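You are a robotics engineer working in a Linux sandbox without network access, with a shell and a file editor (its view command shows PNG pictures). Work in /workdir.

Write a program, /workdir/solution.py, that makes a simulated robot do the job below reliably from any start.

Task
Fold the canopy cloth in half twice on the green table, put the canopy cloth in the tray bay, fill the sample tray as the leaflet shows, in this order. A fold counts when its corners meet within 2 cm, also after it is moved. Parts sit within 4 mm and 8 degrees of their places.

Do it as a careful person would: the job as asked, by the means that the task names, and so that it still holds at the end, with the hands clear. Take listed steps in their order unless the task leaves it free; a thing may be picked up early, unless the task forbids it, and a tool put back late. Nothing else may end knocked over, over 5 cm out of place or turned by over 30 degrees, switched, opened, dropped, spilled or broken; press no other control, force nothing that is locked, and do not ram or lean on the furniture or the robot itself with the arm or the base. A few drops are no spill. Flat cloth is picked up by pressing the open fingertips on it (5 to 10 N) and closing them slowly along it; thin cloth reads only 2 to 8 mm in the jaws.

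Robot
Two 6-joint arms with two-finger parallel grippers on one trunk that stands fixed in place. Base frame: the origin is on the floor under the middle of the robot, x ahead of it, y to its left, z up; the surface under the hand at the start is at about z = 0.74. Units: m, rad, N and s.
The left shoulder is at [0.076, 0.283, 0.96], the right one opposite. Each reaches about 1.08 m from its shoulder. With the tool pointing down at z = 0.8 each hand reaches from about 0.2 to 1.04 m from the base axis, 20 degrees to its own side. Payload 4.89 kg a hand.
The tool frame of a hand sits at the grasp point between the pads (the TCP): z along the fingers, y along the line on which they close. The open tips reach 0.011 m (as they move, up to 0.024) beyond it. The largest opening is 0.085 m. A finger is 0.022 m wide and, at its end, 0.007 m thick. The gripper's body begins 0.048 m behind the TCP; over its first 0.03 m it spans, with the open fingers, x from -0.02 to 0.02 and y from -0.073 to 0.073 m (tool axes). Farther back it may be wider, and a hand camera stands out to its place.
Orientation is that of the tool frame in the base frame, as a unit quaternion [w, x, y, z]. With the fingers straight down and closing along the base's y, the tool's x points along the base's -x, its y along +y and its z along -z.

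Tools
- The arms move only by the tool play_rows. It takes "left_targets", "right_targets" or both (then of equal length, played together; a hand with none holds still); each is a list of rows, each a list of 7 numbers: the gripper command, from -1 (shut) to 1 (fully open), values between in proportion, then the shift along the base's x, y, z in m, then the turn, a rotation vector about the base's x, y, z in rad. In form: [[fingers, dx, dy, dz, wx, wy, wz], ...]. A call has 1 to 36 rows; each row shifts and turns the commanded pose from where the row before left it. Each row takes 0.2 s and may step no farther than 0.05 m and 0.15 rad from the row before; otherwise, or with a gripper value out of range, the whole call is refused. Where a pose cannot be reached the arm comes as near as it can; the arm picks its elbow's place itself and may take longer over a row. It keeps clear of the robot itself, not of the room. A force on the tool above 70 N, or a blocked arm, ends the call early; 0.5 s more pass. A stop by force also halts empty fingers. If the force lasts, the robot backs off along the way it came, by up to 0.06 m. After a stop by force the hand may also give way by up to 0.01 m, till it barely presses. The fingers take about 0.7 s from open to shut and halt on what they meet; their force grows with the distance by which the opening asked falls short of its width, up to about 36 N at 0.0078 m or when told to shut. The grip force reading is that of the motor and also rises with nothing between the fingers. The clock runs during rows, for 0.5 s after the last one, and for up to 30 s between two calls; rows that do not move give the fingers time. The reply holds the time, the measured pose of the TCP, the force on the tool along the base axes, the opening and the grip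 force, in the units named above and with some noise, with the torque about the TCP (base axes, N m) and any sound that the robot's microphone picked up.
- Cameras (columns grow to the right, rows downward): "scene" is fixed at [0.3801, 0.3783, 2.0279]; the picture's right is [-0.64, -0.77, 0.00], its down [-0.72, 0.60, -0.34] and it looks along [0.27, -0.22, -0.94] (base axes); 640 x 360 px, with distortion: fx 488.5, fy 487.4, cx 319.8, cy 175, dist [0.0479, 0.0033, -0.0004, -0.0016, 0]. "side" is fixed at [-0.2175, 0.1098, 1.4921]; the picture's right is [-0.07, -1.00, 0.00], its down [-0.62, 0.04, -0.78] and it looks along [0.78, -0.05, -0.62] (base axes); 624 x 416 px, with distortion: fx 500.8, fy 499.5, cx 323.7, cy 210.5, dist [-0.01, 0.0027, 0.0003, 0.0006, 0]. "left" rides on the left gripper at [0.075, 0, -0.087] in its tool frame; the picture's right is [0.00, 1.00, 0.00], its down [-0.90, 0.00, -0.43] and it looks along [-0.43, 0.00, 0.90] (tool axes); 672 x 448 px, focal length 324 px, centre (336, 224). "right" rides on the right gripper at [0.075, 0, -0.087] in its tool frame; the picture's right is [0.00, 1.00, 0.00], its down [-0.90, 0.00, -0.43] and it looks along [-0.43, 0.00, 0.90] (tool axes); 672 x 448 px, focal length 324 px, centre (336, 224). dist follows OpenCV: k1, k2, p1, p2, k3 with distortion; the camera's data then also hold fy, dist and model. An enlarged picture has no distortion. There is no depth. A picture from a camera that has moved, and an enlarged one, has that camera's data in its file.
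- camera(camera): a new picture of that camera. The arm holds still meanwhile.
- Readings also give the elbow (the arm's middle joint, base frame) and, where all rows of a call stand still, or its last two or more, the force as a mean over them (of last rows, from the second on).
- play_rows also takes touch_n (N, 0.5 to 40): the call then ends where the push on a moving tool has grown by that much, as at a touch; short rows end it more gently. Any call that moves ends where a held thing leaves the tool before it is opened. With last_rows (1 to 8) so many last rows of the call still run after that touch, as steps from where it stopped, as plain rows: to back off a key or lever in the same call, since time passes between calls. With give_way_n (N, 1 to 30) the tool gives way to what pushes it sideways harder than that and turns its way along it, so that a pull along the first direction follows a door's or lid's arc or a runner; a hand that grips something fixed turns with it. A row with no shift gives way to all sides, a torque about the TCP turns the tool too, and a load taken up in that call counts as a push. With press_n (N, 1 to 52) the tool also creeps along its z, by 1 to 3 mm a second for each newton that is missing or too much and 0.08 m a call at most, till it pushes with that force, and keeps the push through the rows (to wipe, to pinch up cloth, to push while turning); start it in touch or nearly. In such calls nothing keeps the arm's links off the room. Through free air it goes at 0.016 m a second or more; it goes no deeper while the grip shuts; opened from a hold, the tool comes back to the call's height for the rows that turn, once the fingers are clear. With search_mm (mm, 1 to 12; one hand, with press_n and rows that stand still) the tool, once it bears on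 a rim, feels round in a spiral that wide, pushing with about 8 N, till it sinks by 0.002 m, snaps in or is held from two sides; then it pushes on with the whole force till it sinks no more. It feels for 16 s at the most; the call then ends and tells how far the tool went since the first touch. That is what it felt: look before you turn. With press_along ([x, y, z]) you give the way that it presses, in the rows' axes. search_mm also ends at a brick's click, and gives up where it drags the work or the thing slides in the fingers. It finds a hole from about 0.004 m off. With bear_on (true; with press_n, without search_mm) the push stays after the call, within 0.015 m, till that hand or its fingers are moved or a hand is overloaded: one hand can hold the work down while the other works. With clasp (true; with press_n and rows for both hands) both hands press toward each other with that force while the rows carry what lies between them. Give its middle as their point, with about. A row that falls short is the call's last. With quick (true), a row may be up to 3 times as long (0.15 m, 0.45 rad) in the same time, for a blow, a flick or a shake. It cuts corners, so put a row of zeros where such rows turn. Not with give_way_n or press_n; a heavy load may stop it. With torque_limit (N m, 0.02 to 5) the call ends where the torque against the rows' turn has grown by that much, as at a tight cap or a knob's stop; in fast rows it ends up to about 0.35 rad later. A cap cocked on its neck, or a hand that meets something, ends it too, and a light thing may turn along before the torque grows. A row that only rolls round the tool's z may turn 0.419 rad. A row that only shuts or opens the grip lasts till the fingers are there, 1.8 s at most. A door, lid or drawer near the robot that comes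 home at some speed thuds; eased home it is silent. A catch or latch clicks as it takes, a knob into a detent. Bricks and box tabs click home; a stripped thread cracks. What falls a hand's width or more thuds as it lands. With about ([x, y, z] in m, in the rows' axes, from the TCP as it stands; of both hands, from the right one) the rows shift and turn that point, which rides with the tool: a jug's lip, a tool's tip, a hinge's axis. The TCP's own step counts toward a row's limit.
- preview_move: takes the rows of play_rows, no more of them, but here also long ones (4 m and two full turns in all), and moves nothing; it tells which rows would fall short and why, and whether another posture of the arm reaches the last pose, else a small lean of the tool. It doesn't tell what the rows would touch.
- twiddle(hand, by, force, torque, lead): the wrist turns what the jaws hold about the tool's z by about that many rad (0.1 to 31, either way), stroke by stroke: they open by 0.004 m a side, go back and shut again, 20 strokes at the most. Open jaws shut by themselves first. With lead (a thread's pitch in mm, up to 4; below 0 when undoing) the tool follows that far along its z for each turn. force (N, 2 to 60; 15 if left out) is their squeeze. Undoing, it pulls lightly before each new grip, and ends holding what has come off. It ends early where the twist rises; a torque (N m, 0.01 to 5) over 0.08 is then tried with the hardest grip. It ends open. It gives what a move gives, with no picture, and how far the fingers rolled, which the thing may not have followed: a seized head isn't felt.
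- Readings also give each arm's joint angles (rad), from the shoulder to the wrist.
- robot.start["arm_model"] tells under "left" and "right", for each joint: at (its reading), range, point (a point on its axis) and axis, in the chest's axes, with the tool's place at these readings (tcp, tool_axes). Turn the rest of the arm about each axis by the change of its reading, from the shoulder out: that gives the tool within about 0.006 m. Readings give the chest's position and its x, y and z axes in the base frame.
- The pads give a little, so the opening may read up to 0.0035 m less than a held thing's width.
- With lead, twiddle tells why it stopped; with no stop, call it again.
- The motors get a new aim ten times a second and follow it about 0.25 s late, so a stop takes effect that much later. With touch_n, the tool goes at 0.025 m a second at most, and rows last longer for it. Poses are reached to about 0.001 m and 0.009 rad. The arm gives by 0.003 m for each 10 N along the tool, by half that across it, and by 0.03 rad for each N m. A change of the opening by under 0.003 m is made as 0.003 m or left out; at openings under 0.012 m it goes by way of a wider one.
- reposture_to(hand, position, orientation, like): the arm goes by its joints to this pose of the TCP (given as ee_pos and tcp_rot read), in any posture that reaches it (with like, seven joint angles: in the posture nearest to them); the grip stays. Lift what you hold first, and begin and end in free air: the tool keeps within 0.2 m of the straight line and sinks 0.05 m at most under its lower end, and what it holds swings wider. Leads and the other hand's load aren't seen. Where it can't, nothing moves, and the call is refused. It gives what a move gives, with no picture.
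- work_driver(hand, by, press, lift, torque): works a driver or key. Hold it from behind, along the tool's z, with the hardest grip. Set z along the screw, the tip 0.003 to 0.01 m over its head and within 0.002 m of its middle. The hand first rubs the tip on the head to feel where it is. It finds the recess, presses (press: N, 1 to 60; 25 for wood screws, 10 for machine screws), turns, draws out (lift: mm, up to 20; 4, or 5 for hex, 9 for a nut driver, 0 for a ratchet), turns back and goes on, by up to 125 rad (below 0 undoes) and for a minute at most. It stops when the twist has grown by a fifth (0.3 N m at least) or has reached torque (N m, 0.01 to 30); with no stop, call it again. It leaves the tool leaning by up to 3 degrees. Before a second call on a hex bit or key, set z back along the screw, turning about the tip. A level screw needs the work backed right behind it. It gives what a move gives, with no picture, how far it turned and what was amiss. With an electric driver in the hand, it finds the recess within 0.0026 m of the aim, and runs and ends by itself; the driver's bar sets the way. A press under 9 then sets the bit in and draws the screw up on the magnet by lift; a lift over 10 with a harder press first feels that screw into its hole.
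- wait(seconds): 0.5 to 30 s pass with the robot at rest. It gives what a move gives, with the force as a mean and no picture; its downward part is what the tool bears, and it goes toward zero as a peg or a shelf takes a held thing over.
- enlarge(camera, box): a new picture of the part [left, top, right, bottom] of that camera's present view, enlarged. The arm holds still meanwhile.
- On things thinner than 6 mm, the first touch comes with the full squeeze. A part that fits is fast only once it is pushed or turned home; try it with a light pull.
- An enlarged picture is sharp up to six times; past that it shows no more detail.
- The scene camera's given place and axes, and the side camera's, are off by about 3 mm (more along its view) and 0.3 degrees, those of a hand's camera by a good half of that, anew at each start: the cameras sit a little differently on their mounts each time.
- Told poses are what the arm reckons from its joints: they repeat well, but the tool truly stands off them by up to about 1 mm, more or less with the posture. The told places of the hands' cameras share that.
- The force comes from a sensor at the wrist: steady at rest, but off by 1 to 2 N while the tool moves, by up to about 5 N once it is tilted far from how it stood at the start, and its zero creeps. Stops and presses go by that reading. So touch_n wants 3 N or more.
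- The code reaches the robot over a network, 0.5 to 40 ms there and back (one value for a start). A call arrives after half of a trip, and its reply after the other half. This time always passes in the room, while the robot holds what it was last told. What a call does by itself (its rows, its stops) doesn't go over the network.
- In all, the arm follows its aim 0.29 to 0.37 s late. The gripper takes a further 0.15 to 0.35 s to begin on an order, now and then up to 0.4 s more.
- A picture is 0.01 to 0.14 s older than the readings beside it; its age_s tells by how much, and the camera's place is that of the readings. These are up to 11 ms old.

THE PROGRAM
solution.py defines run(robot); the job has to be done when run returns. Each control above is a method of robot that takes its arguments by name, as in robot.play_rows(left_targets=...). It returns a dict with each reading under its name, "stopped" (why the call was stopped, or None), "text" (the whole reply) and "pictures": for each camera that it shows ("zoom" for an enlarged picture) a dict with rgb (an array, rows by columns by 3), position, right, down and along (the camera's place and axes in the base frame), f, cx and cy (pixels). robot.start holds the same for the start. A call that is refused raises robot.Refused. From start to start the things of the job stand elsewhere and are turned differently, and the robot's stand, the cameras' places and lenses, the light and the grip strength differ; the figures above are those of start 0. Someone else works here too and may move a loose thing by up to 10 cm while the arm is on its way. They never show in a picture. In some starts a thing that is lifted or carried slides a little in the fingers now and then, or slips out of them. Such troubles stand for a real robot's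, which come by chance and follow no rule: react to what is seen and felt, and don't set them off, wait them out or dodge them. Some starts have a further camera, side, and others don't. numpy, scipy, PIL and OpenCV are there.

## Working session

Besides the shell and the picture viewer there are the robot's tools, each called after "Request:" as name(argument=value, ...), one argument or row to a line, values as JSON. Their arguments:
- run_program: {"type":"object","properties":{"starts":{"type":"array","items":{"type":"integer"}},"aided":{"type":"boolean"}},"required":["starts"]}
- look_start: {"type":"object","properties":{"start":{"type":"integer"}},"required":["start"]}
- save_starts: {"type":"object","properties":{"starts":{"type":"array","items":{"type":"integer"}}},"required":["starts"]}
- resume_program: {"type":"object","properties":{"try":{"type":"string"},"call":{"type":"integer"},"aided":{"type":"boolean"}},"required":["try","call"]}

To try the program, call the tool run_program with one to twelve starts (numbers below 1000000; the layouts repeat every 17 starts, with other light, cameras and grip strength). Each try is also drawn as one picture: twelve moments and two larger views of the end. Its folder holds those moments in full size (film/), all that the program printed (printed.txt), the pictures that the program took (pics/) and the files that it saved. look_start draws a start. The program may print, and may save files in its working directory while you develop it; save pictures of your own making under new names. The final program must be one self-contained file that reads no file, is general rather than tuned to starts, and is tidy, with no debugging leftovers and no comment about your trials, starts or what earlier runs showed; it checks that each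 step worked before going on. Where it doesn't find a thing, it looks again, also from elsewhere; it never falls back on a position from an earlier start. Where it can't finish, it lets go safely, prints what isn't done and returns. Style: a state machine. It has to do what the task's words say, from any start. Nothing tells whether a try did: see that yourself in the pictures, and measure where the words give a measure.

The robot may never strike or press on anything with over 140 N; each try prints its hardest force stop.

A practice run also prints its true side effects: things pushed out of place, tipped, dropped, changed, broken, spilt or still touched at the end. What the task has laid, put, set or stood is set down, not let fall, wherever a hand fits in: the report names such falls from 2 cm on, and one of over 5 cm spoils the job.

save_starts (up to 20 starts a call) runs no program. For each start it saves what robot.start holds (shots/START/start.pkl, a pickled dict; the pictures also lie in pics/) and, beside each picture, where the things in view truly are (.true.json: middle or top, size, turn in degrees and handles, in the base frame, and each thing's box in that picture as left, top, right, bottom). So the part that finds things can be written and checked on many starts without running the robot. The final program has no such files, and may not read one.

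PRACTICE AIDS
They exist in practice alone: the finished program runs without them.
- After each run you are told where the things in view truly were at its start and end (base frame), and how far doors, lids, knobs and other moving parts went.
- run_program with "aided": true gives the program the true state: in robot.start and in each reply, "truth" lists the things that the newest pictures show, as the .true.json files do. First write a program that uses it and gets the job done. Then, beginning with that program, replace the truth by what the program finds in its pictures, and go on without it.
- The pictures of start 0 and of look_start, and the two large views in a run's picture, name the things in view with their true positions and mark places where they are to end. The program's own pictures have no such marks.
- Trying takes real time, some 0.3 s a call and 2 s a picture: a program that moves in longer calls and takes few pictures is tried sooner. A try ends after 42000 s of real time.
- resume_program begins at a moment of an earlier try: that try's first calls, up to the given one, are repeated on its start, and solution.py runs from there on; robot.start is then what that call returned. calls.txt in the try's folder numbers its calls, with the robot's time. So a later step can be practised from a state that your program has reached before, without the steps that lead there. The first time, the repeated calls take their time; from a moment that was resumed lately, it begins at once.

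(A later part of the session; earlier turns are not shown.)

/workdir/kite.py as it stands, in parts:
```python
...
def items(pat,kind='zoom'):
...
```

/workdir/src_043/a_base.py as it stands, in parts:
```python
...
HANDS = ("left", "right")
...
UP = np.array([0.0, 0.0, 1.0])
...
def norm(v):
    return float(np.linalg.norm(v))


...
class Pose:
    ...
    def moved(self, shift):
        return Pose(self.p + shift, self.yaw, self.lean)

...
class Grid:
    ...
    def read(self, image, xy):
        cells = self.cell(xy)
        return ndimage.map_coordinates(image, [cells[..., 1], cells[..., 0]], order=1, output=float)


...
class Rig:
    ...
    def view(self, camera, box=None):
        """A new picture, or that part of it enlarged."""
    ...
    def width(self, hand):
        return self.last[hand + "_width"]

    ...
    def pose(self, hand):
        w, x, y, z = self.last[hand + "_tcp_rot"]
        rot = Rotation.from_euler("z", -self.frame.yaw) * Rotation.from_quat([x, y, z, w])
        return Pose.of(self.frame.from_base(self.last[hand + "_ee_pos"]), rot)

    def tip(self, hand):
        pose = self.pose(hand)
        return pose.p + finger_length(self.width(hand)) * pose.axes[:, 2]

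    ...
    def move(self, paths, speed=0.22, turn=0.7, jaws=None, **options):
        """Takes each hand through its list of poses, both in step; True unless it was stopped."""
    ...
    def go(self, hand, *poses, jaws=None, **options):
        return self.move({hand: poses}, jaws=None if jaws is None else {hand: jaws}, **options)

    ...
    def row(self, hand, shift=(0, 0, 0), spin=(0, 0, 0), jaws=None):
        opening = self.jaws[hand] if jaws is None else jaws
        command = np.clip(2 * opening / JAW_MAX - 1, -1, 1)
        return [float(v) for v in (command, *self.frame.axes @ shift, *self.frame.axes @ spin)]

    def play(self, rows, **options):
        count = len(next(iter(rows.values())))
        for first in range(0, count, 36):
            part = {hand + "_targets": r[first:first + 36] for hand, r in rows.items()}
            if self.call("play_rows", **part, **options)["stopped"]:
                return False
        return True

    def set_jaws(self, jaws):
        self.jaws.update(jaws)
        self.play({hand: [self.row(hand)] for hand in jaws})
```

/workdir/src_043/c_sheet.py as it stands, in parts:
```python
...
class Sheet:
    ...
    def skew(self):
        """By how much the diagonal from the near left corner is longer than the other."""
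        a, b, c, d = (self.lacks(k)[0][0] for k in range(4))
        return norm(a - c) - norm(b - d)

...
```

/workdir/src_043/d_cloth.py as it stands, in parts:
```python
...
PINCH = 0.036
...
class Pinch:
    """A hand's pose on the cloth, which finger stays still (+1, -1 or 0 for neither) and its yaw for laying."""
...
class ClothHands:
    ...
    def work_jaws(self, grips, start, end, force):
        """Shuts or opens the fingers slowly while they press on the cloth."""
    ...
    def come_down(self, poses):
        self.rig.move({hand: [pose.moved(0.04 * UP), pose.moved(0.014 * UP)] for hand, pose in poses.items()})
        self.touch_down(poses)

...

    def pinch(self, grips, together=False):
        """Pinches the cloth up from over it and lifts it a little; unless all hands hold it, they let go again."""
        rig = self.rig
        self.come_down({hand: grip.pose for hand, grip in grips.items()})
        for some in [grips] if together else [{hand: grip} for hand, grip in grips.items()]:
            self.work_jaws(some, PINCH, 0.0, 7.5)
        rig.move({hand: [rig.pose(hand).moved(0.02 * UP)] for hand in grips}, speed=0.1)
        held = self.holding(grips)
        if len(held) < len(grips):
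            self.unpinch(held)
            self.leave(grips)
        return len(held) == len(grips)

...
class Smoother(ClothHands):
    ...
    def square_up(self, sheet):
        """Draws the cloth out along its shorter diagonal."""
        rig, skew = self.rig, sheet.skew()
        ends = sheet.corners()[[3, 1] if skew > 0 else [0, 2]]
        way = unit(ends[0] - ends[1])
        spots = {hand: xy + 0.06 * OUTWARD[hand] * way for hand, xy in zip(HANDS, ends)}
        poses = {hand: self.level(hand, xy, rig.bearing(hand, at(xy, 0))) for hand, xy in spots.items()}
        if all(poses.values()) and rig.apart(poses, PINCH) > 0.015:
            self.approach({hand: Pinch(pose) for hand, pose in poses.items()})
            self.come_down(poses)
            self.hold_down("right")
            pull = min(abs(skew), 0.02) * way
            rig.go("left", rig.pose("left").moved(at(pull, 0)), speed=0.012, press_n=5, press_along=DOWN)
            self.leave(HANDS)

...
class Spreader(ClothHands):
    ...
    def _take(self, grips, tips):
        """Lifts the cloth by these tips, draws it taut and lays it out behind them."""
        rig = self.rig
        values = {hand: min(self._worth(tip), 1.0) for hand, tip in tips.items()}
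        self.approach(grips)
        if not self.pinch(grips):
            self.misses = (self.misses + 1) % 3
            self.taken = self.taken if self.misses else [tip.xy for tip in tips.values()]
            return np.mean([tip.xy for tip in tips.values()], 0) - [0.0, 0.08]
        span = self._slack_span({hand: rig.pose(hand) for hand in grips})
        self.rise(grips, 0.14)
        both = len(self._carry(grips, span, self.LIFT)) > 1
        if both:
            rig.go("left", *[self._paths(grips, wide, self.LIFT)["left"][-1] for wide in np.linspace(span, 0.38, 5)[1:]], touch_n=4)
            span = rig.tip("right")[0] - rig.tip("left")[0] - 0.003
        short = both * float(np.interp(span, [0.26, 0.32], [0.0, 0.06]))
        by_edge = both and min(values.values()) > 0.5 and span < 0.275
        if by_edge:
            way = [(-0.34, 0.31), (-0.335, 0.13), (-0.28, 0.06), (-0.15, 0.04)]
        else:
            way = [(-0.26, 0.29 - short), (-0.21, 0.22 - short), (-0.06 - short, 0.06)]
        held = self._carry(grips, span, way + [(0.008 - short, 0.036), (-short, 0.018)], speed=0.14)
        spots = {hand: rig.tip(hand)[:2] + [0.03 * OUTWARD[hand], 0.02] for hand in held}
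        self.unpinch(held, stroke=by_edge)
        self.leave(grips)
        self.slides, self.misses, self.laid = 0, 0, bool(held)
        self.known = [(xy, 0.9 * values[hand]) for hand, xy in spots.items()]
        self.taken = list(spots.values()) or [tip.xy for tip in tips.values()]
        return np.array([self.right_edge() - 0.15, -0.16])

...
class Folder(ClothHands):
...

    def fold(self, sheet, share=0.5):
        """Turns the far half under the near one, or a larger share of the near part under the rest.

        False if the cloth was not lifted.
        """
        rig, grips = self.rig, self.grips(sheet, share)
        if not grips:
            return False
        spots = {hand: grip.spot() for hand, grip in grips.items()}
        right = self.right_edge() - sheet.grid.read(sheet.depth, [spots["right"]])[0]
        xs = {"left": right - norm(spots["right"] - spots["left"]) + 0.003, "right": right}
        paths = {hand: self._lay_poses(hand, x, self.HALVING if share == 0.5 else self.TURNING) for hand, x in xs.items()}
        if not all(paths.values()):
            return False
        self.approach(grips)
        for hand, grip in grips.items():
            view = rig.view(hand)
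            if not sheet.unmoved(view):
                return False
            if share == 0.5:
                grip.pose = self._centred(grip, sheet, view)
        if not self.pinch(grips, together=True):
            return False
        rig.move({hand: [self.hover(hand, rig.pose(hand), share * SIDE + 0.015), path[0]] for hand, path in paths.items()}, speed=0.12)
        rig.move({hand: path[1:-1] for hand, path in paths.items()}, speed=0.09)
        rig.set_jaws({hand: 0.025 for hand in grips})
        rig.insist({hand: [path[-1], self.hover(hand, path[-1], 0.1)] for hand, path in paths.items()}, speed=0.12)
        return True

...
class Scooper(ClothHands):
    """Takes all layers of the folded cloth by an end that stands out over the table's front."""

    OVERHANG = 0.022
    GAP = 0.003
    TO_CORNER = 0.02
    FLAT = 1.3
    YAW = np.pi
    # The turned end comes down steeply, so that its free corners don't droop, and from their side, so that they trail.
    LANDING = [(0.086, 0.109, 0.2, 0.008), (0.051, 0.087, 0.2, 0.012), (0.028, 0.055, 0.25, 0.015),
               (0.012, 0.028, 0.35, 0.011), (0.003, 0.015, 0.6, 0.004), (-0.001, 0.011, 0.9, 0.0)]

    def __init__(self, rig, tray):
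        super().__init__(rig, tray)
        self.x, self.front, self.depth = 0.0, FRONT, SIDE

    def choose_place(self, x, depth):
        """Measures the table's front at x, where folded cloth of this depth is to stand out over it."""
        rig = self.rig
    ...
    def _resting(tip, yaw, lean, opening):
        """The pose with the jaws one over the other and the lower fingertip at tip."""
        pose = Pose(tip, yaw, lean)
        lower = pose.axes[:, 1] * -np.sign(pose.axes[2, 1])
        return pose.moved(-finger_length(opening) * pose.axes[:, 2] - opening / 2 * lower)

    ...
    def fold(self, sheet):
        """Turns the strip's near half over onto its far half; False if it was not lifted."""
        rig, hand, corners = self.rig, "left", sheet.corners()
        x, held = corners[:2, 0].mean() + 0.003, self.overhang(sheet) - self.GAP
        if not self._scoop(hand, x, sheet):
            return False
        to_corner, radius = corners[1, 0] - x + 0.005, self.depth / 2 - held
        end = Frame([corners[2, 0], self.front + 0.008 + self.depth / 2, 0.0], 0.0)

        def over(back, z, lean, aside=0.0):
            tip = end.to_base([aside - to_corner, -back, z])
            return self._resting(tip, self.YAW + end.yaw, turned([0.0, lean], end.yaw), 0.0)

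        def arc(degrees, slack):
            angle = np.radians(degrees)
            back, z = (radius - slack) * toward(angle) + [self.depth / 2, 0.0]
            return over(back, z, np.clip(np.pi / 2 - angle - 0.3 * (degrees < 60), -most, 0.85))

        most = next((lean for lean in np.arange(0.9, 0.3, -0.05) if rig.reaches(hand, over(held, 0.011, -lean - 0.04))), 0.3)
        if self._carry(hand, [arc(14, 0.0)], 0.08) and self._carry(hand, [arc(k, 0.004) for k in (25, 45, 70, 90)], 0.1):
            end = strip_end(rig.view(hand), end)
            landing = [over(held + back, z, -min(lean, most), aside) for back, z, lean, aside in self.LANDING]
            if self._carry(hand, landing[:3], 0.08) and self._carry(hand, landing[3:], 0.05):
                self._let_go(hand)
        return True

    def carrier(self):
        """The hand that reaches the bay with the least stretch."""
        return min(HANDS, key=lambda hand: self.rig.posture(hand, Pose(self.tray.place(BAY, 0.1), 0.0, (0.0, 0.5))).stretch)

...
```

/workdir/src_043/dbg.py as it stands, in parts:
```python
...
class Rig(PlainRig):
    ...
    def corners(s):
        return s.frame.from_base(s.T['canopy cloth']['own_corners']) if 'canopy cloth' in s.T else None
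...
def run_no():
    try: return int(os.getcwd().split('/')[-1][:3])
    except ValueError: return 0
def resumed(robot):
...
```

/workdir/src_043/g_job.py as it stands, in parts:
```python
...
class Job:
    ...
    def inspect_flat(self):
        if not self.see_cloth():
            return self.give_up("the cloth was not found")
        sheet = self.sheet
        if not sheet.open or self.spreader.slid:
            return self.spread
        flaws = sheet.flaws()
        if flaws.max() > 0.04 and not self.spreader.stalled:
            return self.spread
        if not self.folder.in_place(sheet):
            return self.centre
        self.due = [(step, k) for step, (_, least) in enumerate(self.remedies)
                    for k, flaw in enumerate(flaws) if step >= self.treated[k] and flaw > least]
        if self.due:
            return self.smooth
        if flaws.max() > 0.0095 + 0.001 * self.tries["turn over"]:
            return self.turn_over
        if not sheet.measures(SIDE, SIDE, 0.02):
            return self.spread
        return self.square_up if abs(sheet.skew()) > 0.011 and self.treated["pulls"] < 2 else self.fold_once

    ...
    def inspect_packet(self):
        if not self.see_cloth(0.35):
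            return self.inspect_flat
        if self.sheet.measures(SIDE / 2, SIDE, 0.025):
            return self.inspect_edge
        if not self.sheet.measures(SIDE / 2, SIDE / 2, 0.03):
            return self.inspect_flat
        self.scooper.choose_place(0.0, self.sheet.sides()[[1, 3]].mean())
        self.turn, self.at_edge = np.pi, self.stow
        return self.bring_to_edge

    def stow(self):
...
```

```bash
cd /workdir && for s in 621 627; do grep -A16 "STATE fold_once" runs/043_start$s/notes.txt | cut -c1-190; done; cat src/x_pinch.py | head -30
```

```text
173 351 STATE fold_once 
173 351 LAY left [array([ 0.  , -0.55]), array([-0.101, -0.636]), array([-0.262, -0.616]), array([-0.351, -0.535])]
173 351 LAY right [array([-0.24 , -0.542]), array([-0.239, -0.681]), array([-0.278, -0.765]), array([-0.316, -0.748])]
174 355 l [-182. -179.  139.] F[-0.  0.  1.] w36.0 r [  52. -161.  142.] F[1. 0. 0.] w35.7 []
175 355 CENTRE [ 0.3 -4.1  0. ] lean [0. 0.] [[-187, -321, 9], [-207, -39, 1], [74, -18, 3], [91, -300, 1]] top10 pairs[279, 282, 400]
176 355 CENTRE [-0.   0.4  0. ] lean [-0.239 -0.018] [[-187, -321, 9], [-207, -39, 1], [74, -18, 3], [91, -300, 1]] top10 pairs[279, 282, 400]
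177 357 l [-182. -182.   15.] F[-1. -1.  1.] w36.0 r [  52. -160.   17.] F[ 1. -0.  0.] w35.7 []
178 359 l [-181. -182.    1.] F[-0.  0.  2.] w36.0 ['touch_n']
179 360 r [  52. -160.    4.] F[1. 0. 1.] w35.7 ['touch_n']
180 369 l [-182. -181.    2.] F[ 2. -1.  9.] w1.5 r [  52. -161.    5.] F[-0. -1.  7.] w1.9 ['press_n', 'press_along']
181 370 l [-182. -182.   17.] F[ 0. -1.  0.] w1.5 r [  52. -161.   20.] F[ 0.  0. -0.] w1.5 []
183 370 PINCHED [[-186, -307, 10], [-202, -53, 1], [83, -45, 3], [92, -284, 1]] top31 pairs[239, 255, 376]
184 375 l [-168. -400.  150.] F[ 0. -1.  1.] w1.5 r [  64. -400.  151.] F[1. 1. 0.] w1.5 []
185 379 l [-169. -205.    9.] F[ 1. -2.  1.] w1.5 r [  64. -205.    8.] F[1. 1. 0.] w1.5 []
186 381 l [-169. -205.   11.] F[ 0. -3.  4.] w25.1 r [  63. -204.   10.] F[-1.  0.  3.] w25.1 []
187 383 l [-168. -170.  139.] F[ 0. -3.  2.] w24.8 r [  64. -170.  139.] F[ 1.  1. -0.] w24.8 []
187 383 STATE inspect_strip 
152 310 STATE fold_once 
152 310 LAY left [array([ 0.  , -0.55]), array([-0.101, -0.635]), array([-0.294, -0.592]), array([-0.35 , -0.534])]
152 310 LAY right [array([-0.24 , -0.541]), array([-0.239, -0.68 ]), array([-0.278, -0.763]), array([-0.315, -0.746])]
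153 314 l [-189. -166.  140.] F[-0. -0.  0.] w36.5 r [  48. -137.  142.] F[0. 1. 0.] w36.5 []
154 314 CENTRE [-0.2  1.6  0. ] lean [0. 0.] [[88, -273, 5], [-190, -307, 1], [-222, -27, 1], [52, -7, 1]] top10 pairs[268, 274, 396]
155 314 CENTRE [ 0.2 -1.9  0. ] lean [-0.238 -0.03 ] [[88, -273, 5], [-190, -307, 1], [-222, -27, 1], [52, -7, 1]] top10 pairs[268, 274, 396]
156 316 l [-189. -165.   14.] F[-1. -0. -0.] w36.5 r [  46. -138.   17.] F[0. 1. 1.] w36.5 []
157 317 l [-189. -164.    2.] F[-0. -0.  1.] w36.5 ['touch_n']
158 319 r [  47. -138.    4.] F[-0.  1.  1.] w36.8 ['touch_n']
159 322 l [-190. -164.    3.] F[-1. -1.  8.] w1.9 r [  46. -138.    4.] F[0. 1. 8.] w1.9 ['press_n', 'press_along']
160 324 l [-189. -165.   17.] F[-0. -0. -1.] w1.9 r [  47. -138.   19.] F[ 0.  1. -0.] w1.9 []
162 324 PINCHED [[92, -248, 4], [-188, -293, 1], [-220, -40, 1], [55, -25, 1]] top33 pairs[226, 255, 375]
163 328 l [-178. -400.  150.] F[ 0. -1. -1.] w1.9 r [  56. -401.  150.] F[0. 1. 0.] w1.9 []
164 332 l [-177. -205.    8.] F[ 3. -0.  0.] w1.9 r [  57. -205.    8.] F[ 0. -0.  1.] w1.9 []
165 334 l [-177. -204.   10.] F[2. 0. 4.] w25.6 r [  57. -205.   10.] F[-1. -1.  3.] w25.6 []
166 336 l [-177. -170.  140.] F[ 2. -0.  1.] w25.0 r [  57. -169.  139.] F[-0.  0.  0.] w25.0 []
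166 336 STATE inspect_strip 

def pinch_pose(rig, hand, xy, axis):
    best = None
    for yaw in (axis + np.pi / 2, axis - np.pi / 2):
        b = rig.bearing(hand, at(xy, 0))
        way = toward(yaw) * np.sign(np.cos(yaw - b))
        pose = rig.leaned(hand, at(xy, 0.03), yaw, way, most=0.9)
        if pose is not None:
            cost = abs(wrap(yaw - b))
            if best is None or cost < best[0]: best = cost, pose
def over(rig, hand, p, yaw=None):
    return rig.leaned(hand, p, rig.bearing(hand, p) if yaw is None else yaw)
def pinch(rig, hand, pose, w=0.04, press=7, n=8):
    lean = norm(pose.lean)
    tip = at(pose.p[:2] - unit(pose.lean) * (0.022 * np.sin(lean) - 0.011 * np.cos(lean) * (lean > 0.05)), 0.023 * np.cos(lean) + 0.011 * np.sin(lean))
    pose = pose.placed(tip)
    rig.go(hand, over(rig, hand, tip + 0.08 * UP, pose.yaw), pose.moved(0.03 * UP), pose.moved(0.008 * UP), jaws=w)
    rig.go(hand, pose.moved(-0.01 * UP), touch_n=4); rig.rep(hand, 'touch')
    ws = [w] + list(np.linspace(w, 0, n + 1)) + [0]
    rig.play({hand: [rig.row(hand, jaws=x) for x in ws]}, press_n=press); rig.jaws[hand] = 0; rig.rep(hand, 'pinch')
    rig.go(hand, pose.moved(0.02 * UP)); rig.rep(hand, 'lift')
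    return rig.width(hand) > 0.0008
def look(rig, hand, xy, h=0.3):
    p = at(xy, h); b = rig.bearing(hand, p)
    for back in np.arange(0.06, 0.3, 0.02):
        pose = Pose(p - at(back * toward(b), 0), b)
        if rig.reaches(hand, pose): break
    rig.go(hand, pose, jaws=JAW_MAX)
    return rig.cl(hand)
```

```bash
cd /workdir && cat > src/x_exp45.py <<'E'
def run(robot):
    J = resumed(robot); J.hist = []; rig = J.rig; f = J.folder; rig.view('left'); C0 = rig.corners()
    o = np.lexsort((C0[:, 1], C0[:, 0] > C0[:, 0].mean()))
    def look(tag):
        rig.view('right'); print(tag, 't%.0f' % rig.last['time'], 'draw', (np.linalg.norm((rig.corners() - C0)[o, :2], axis=1) * 1000).round(), 'w', [round(rig.width(h) * 1000, 1) for h in HANDS], 'z', [round(rig.tip(h)[2] * 1000, 1) for h in HANDS], 'F', [round(rig.force(h)[2]) for h in HANDS])
    look('start')
    grips = {h: Pinch(rig.pose(h)) for h in HANDS}
    mid, lift, force = VARIANTS[run_no() % len(VARIANTS)]; print(mid, lift, force)
    f.work_jaws(grips, PINCH, mid, force); look('half')
    if mid:
        rig.jaws = {h: 0.0 for h in HANDS}
        rig.play({h: [rig.row(h, lift * UP, jaws=mid), rig.row(h, jaws=mid), rig.row(h, jaws=mid / 2), rig.row(h), rig.row(h)] for h in HANDS}); look('shut')
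    rig.move({h: [rig.pose(h).moved(0.02 * UP)] for h in HANDS}, speed=0.1); look('lifted')
VARIANTS = [(0.013, 0.002, 7.5), (0.0, 0, 7.5), (0.016, 0.002, 7.5)]
E
./build.sh a_base.py b_scene.py c_sheet.py d_cloth.py e_parts.py f_fill.py g_job.py dbg.py x_exp45.py
```

```text
(no output)
```

Request:
resume_program(
  try="043_start621",
  call=179,
  aided=true,
)

```text
start 621: the program ran to its end; ended at 374 s after 9 calls; force stops 0; side effects: sc cloth is still touched; picture: runs/045_start621/film.png
truly, at the start (base frame, m): canopy cloth middle [0.917, 0.247, 0.755], its own corners [[0.877, 0.364, 0.755], [0.899, 0.278, 0.741], [0.953, 0.126, 0.741], [1.012, 0.238, 0.741]], 29% lying open; green table top [0.919, 0.156, 0.74], turned -135.0 degrees; tray bay top [0.742, 0.015, 0.745], turned -135.0 degrees; red sample handle middle [0.675, -0.166, 0.779], turned -134.0 degrees; black sample handle middle [0.786, -0.304, 0.779], turned -126.0 degrees; blue sample handle middle [0.548, -0.143, 0.779], turned 45.0 degrees; yellow sample handle middle [0.682, -0.312, 0.779], turned 18.0 degrees; black sample runner middle [0.515, -0.036, 0.762], turned -27.0 degrees; white sample runner middle [0.473, -0.081, 0.762], turned -171.0 degrees; brown sample knob middle [0.417, -0.028, 0.759], turned 170.0 degrees; pink sample knob middle [0.48, 0.009, 0.759], turned -156.0 degrees; brown sample ferrule middle [0.4, 0.069, 0.767], turned -177.0 degrees; gold sample ferrule middle [0.569, -0.007, 0.767], turned -11.0 degrees; silver sample finial middle [0.603, -0.234, 0.755], turned -169.0 degrees; teal sample finial middle [0.566, -0.085, 0.755], turned -45.0 degrees; sample tray middle [0.677, 0.08, 0.752], turned -135.0 degrees
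truly, at the end (base frame, m): canopy cloth middle [0.834, 0.331, 0.745], its own corners [[0.827, 0.519, 0.75], [1.022, 0.356, 0.741], [0.839, 0.138, 0.743], [0.648, 0.304, 0.741]], 88% lying open; green table top [0.919, 0.156, 0.74], turned -135.0 degrees; tray bay top [0.742, 0.015, 0.745], turned -135.0 degrees; red sample handle middle [0.675, -0.166, 0.779], turned -134.0 degrees; black sample handle middle [0.786, -0.304, 0.779], turned -126.0 degrees; blue sample handle middle [0.548, -0.143, 0.779], turned 45.0 degrees; yellow sample handle middle [0.682, -0.312, 0.779], turned 18.0 degrees; black sample runner middle [0.515, -0.036, 0.762], turned -27.0 degrees; white sample runner middle [0.473, -0.081, 0.762], turned -171.0 degrees; brown sample knob middle [0.417, -0.028, 0.759], turned 170.0 degrees; pink sample knob middle [0.48, 0.009, 0.759], turned -156.0 degrees; brown sample ferrule middle [0.4, 0.069, 0.767], turned -177.0 degrees; gold sample ferrule middle [0.569, -0.007, 0.767], turned -11.0 degrees; silver sample finial middle [0.603, -0.234, 0.755], turned -169.0 degrees; teal sample finial middle [0.566, -0.085, 0.755], turned -45.0 degrees; sample tray middle [0.677, 0.08, 0.752], turned -135.0 degrees
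start t360 draw [0. 0. 0. 0.] w [36.0, 35.7] z [np.float64(1.4), np.float64(4.2)] F [1, 1]
0.013 0.002 7.5
half t366 draw [13. 11. 10. 12.] w [12.1, 12.4] z [np.float64(1.9), np.float64(4.9)] F [7, 8]
shut t373 draw [14. 14. 15. 12.] w [1.5, 1.5] z [np.float64(1.5), np.float64(4.5)] F [4, 3]
lifted t374 draw [14. 15. 17. 13.] w [1.5, 1.5] z [np.float64(19.3), np.float64(21.8)] F [1, 0]
```

Request:
resume_program(
  try="043_start621",
  call=179,
  aided=true,
)

```text
start 621: the program ran to its end; ended at 370 s after 7 calls; force stops 0; side effects: sc cloth is still touched; picture: runs/046_start621/film.png
truly, at the start (base frame, m): canopy cloth middle [0.917, 0.247, 0.755], its own corners [[0.877, 0.364, 0.755], [0.899, 0.278, 0.741], [0.953, 0.126, 0.741], [1.012, 0.238, 0.741]], 29% lying open; green table top [0.919, 0.156, 0.74], turned -135.0 degrees; tray bay top [0.742, 0.015, 0.745], turned -135.0 degrees; red sample handle middle [0.675, -0.166, 0.779], turned -134.0 degrees; black sample handle middle [0.786, -0.304, 0.779], turned -126.0 degrees; blue sample handle middle [0.548, -0.143, 0.779], turned 45.0 degrees; yellow sample handle middle [0.682, -0.312, 0.779], turned 18.0 degrees; black sample runner middle [0.515, -0.036, 0.762], turned -27.0 degrees; white sample runner middle [0.473, -0.081, 0.762], turned -171.0 degrees; brown sample knob middle [0.417, -0.028, 0.759], turned 170.0 degrees; pink sample knob middle [0.48, 0.009, 0.759], turned -156.0 degrees; brown sample ferrule middle [0.4, 0.069, 0.767], turned -177.0 degrees; gold sample ferrule middle [0.569, -0.007, 0.767], turned -11.0 degrees; silver sample finial middle [0.603, -0.234, 0.755], turned -169.0 degrees; teal sample finial middle [0.566, -0.085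, 0.755], turned -45.0 degrees; sample tray middle [0.677, 0.08, 0.752], turned -135.0 degrees
truly, at the end (base frame, m): canopy cloth middle [0.834, 0.331, 0.745], its own corners [[0.827, 0.519, 0.75], [1.022, 0.355, 0.741], [0.838, 0.137, 0.743], [0.647, 0.305, 0.741]], 88% lying open; green table top [0.919, 0.156, 0.74], turned -135.0 degrees; red sample handle middle [0.675, -0.166, 0.779], turned -134.0 degrees; black sample handle middle [0.786, -0.304, 0.779], turned -126.0 degrees; blue sample handle middle [0.548, -0.143, 0.779], turned 45.0 degrees; yellow sample handle middle [0.682, -0.312, 0.779], turned 18.0 degrees; black sample runner middle [0.515, -0.036, 0.762], turned -27.0 degrees; white sample runner middle [0.473, -0.081, 0.762], turned -171.0 degrees; brown sample knob middle [0.417, -0.028, 0.759], turned 170.0 degrees; pink sample knob middle [0.48, 0.009, 0.759], turned -156.0 degrees; brown sample ferrule middle [0.4, 0.069, 0.767], turned -177.0 degrees; gold sample ferrule middle [0.569, -0.007, 0.767], turned -11.0 degrees; silver sample finial middle [0.603, -0.234, 0.755], turned -169.0 degrees; teal sample finial middle [0.566, -0.085, 0.755], turned -45.0 degrees; sample tray middle [0.677, 0.08, 0.752], turned -135.0 degrees; leaflet middle [0.999, -0.07, 0.873], turned -133.0 degrees
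start t360 draw [0. 0. 0. 0.] w [36.0, 35.7] z [np.float64(1.4), np.float64(4.2)] F [1, 1]
0.0 0 7.5
half t369 draw [14. 14. 15. 13.] w [1.5, 1.5] z [np.float64(1.4), np.float64(4.1)] F [7, 8]
lifted t370 draw [14. 14. 16. 13.] w [1.5, 1.5] z [np.float64(16.7), np.float64(18.9)] F [0, 0]
```

```bash
cd /workdir && python - <<'E'
import re
p='src/d_cloth.py';s=open(p).read()
old=s[s.index('    def pinch(self, grips, together=False):'):s.index('        rig.move({hand: [rig.pose(hand).moved(0.02 * UP)] for hand in grips}, speed=0.1)\n        held')]
new='''    def gather(self, grips):
        for hand, grip in grips.items():
            self.work_jaws({hand: grip}, PINCH, 0.0, 7.5)

    def pinch(self, grips):
        """Pinches the cloth up from over it and lifts it a little; unless all hands hold it, they let go again."""
        rig = self.rig
        self.come_down({hand: grip.pose for hand, grip in grips.items()})
        self.gather(grips)
'''
s=s.replace(old,new)
s=s.replace("if not self.pinch(grips, together=True):","if not self.pinch(grips):")
s=s.replace('''    def fold(self, sheet, share=0.5):''','''    def gather(self, grips):
        """Both hands raise one ridge; they stop pressing before they shut on it, so that no more is drawn in."""
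        rig = self.rig
        self.work_jaws(grips, PINCH, 0.013, 7.5)
        rig.play({hand: [rig.row(hand, 0.003 * UP), rig.row(hand), rig.row(hand, jaws=0.006)] for hand in grips})
        rig.set_jaws({hand: 0.0 for hand in grips})

    def fold(self, sheet, share=0.5):''')
s=s.replace("pull = min(abs(skew), 0.02) * way","pull = min(abs(skew) + 0.003, 0.022) * way")
s=s.replace("corners[1, 0] - x + 0.005,","corners[1, 0] - x + 0.001,")
s=s.replace('''    LANDING = [(0.086, 0.109, 0.2, 0.008), (0.051, 0.087, 0.2, 0.012), (0.028, 0.055, 0.25, 0.015),
               (0.012, 0.028, 0.35, 0.011), (0.003, 0.015, 0.6, 0.004), (-0.001, 0.011, 0.9, 0.0)]''','''    LANDING = [(0.086, 0.109, 0.2, 0.008), (0.053, 0.087, 0.2, 0.012), (0.031, 0.055, 0.25, 0.015),
               (0.0155, 0.028, 0.35, 0.011), (0.007, 0.015, 0.6, 0.004), (0.003, 0.011, 0.9, 0.0)]''')
s=s.replace('''    def carrier(self):''','''    def bend_down(self, sheet):
        """Bends the packet's free corners down over the table's front, which takes an upward curl out of them."""
        rig, opening, lean = self.rig, 0.022, 0.5
        for x in sheet.corners()[0, 0] + np.array([0.045, 0.012]):
            pose = self._resting([x, self.front - 0.009, -0.0075], self.YAW, (0.0, lean), opening)
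            rig.go("left", pose.moved([0.0, 0.016, 0.05]), pose.moved([0.0, 0.016, 0.028]), jaws=opening)
            rig.go("left", *(pose.moved([0.0, y, z]) for y, z in ((0.003, 0.01), (0.0, 0.004), (0.0, -0.006))), touch_n=5)
            rig.go("left", pose.moved(0.05 * UP))

    def carrier(self):''')
open(p,'w').write(s)
p='src/g_job.py';s=open(p).read()
s=s.replace('abs(sheet.skew()) > 0.011 and self.treated["pulls"] < 2','abs(sheet.skew()) > 0.005 and self.treated["pulls"] < 3')
s=s.replace('''        self.turn, self.at_edge = np.pi, self.stow
        return self.bring_to_edge
''','''        self.turn, self.at_edge = np.pi, self.bend_corners
        return self.bring_to_edge

    def bend_corners(self):
        self.scooper.bend_down(self.sheet)
        self.at_edge = self.stow
        return self.inspect_edge
''')
open(p,'w').write(s)
E
./build.sh a_base.py b_scene.py c_sheet.py d_cloth.py e_parts.py f_fill.py g_job.py dbg.py x_cloth.py && cat fake2.py && for s in 0 5 6; do timeout 500 python fake2.py $s 2>&1 | tail -5 | cut -c1-600; done
```

```text
# dry run with a rendered flat scene: python3 fake2.py START...
from fake import *
g={};exec(compile(open('/workdir/solution.py').read(),'solution.py','exec'),g)
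FLAW=os.environ.get("FLAW");os.chdir('/workdir/tmp')
for n in map(int,sys.argv[1:]):
    F=g['Frame'](*table(n));TF=g['Frame']([.225,-.118,0],0);box=[None]
    def render(d):
        v=g['View'](d,F);u=np.stack(np.meshgrid(np.arange(672),np.arange(448)),-1);ins=g['inside'];P=v.ground(u);im=np.zeros((448,672,3),np.uint8)+70
        im[ins(P,(1.2,.68))]=(110,150,105);im[ins(P,(.42,.3),(.11,.26))]=220
        Q=TF.from_base(v.ground(u,.018));im[ins(Q,(.212,.37))]=(60,63,72);im[ins(Q,(.2,.182),(0,-.0875))]=130
        for c,r in g['SOCKETS']: im[np.linalg.norm(Q[...,:2]-c,axis=-1)<r]=50
        now=getattr(J,'now','')
        sc=J.scooper
        c,sz={'inspect_strip':((-.05,-.26),(.28,.14)),'inspect_edge':(sc.goal(),(.14,sc.depth)),'fold_again':(sc.goal(),(.14,sc.depth)),'stow':(sc.goal(),(.14,sc.depth)),'inspect_packet':((sc.x,-.26),(.14,.14)),'inspect_bay':((.225,-.026),(.14,.14))}.get(now,((-.05,-.17),(.28,.28) if J.tries['spread']>1 else (.2,.26)))
        m=ins(P,sz,c)
        if sz[0]==.28 and sz[1]==.28 and FLAW and not J.tries["turn over"] and now=='inspect_flat': m&=np.abs(P[...,:2]-c).sum(-1)<.255
        im[m]=(35,50,120);im[m&(np.abs((P[...,:2]-c+np.array(sz)/2-.022+.028)%.056-.028)<.006).any(-1)]=(70,115,175);return cv2.GaussianBlur(im,(0,0),.7)
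    fk=Fake(n,render);fk.st['left_width']=fk.st['right_width']=.085
    old=fk.play_rows
    def pr(**k):
        r=old(**k)
        for h in ('left','right'):
            fk.st[h+'_width']=r[h+'_width']=max(r[h+'_width'],.004)
            if h+'_targets' in k:
                J.rig.last=r;p=J.rig.pose(h)
                if J.rig.frame.yaw and not J.rig.reaches(h,p): print('   unreachable',J.now,h,p.p,np.array(J.rig.posture(h,p)[:3]))
        if J.rig.frame.yaw:
            a=J.rig.apart({h:J.rig.pose(h) for h in ('left','right')})
            if a<.03: print('   apart',J.now,round(a,3),J.rig.tip('left').round(2))
        return r
    fk.play_rows=pr
    J=g['DJob'](fk);J.rig.T={};print('start',n);J.run(stop=('survey',));print(round(fk.st['time']),'s',J.rig.n,'calls',{k:(b.centre-b.half).round(2).tolist() for k,b in J.rig.blocks.items() if k in('leaflet 0','tray')})
start 0
0.66 s 0.66 s 0.99/1,1,0,1 P2 0.99/2,1,0,1 fold_once 0.49 e 0.49 fold_again 0.25 e 0.24 bend_corners 0.24 stow 0.25 0.25
242 s 150 calls {'tray': [0.12, -0.31]}
   unreachable spread left [-0.163 -0.047  0.029] [ 0.979  1.863 -0.92 ]
   unreachable spread right [ 0.079 -0.06   0.03 ] [0.979 2.135 0.202]
   unreachable spread right [ 0.078 -0.078  0.05 ] [0.978 2.116 0.183]
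0.66 s 0.66 s 0.99/2,1,1,2 P2 0.99/2,2,1,1 fold_once 0.49 e 0.49 fold_again 0.25 e 0.24 bend_corners 0.24 stow 0.25 0.25
243 s 150 calls {'tray': [0.12, -0.31]}
start 6
0.66 s 0.66 s 0.99/2,1,1,1 P2 0.99/1,1,0,1 fold_once 0.49 e 0.49 fold_again 0.25 e 0.24 bend_corners 0.24 stow 0.25 0.25
254 s 153 calls {'tray': [0.12, -0.31]}
```

```bash
cd /workdir && python - <<'E'
p='src/d_cloth.py';s=open(p).read()
s=s.replace('''        rig.play({hand: [rig.row(hand, 0.003 * UP), rig.row(hand), rig.row(hand, jaws=0.006)] for hand in grips})
        rig.set_jaws({hand: 0.0 for hand in grips})
''','''        steps = ((0.003, 0.013), (0.0, 0.013), (0.0, 0.0065), (0.0, 0.0))
        rig.jaws.update({hand: 0.0 for hand in grips})
        rig.play({hand: [rig.row(hand, lift * UP, jaws=opening) for lift, opening in steps] for hand in grips})
''')
open(p,'w').write(s)
E
./build.sh a_base.py b_scene.py c_sheet.py d_cloth.py e_parts.py f_fill.py g_job.py dbg.py x_cloth.py && cp -r src src_047
```

```text
(no output)
```

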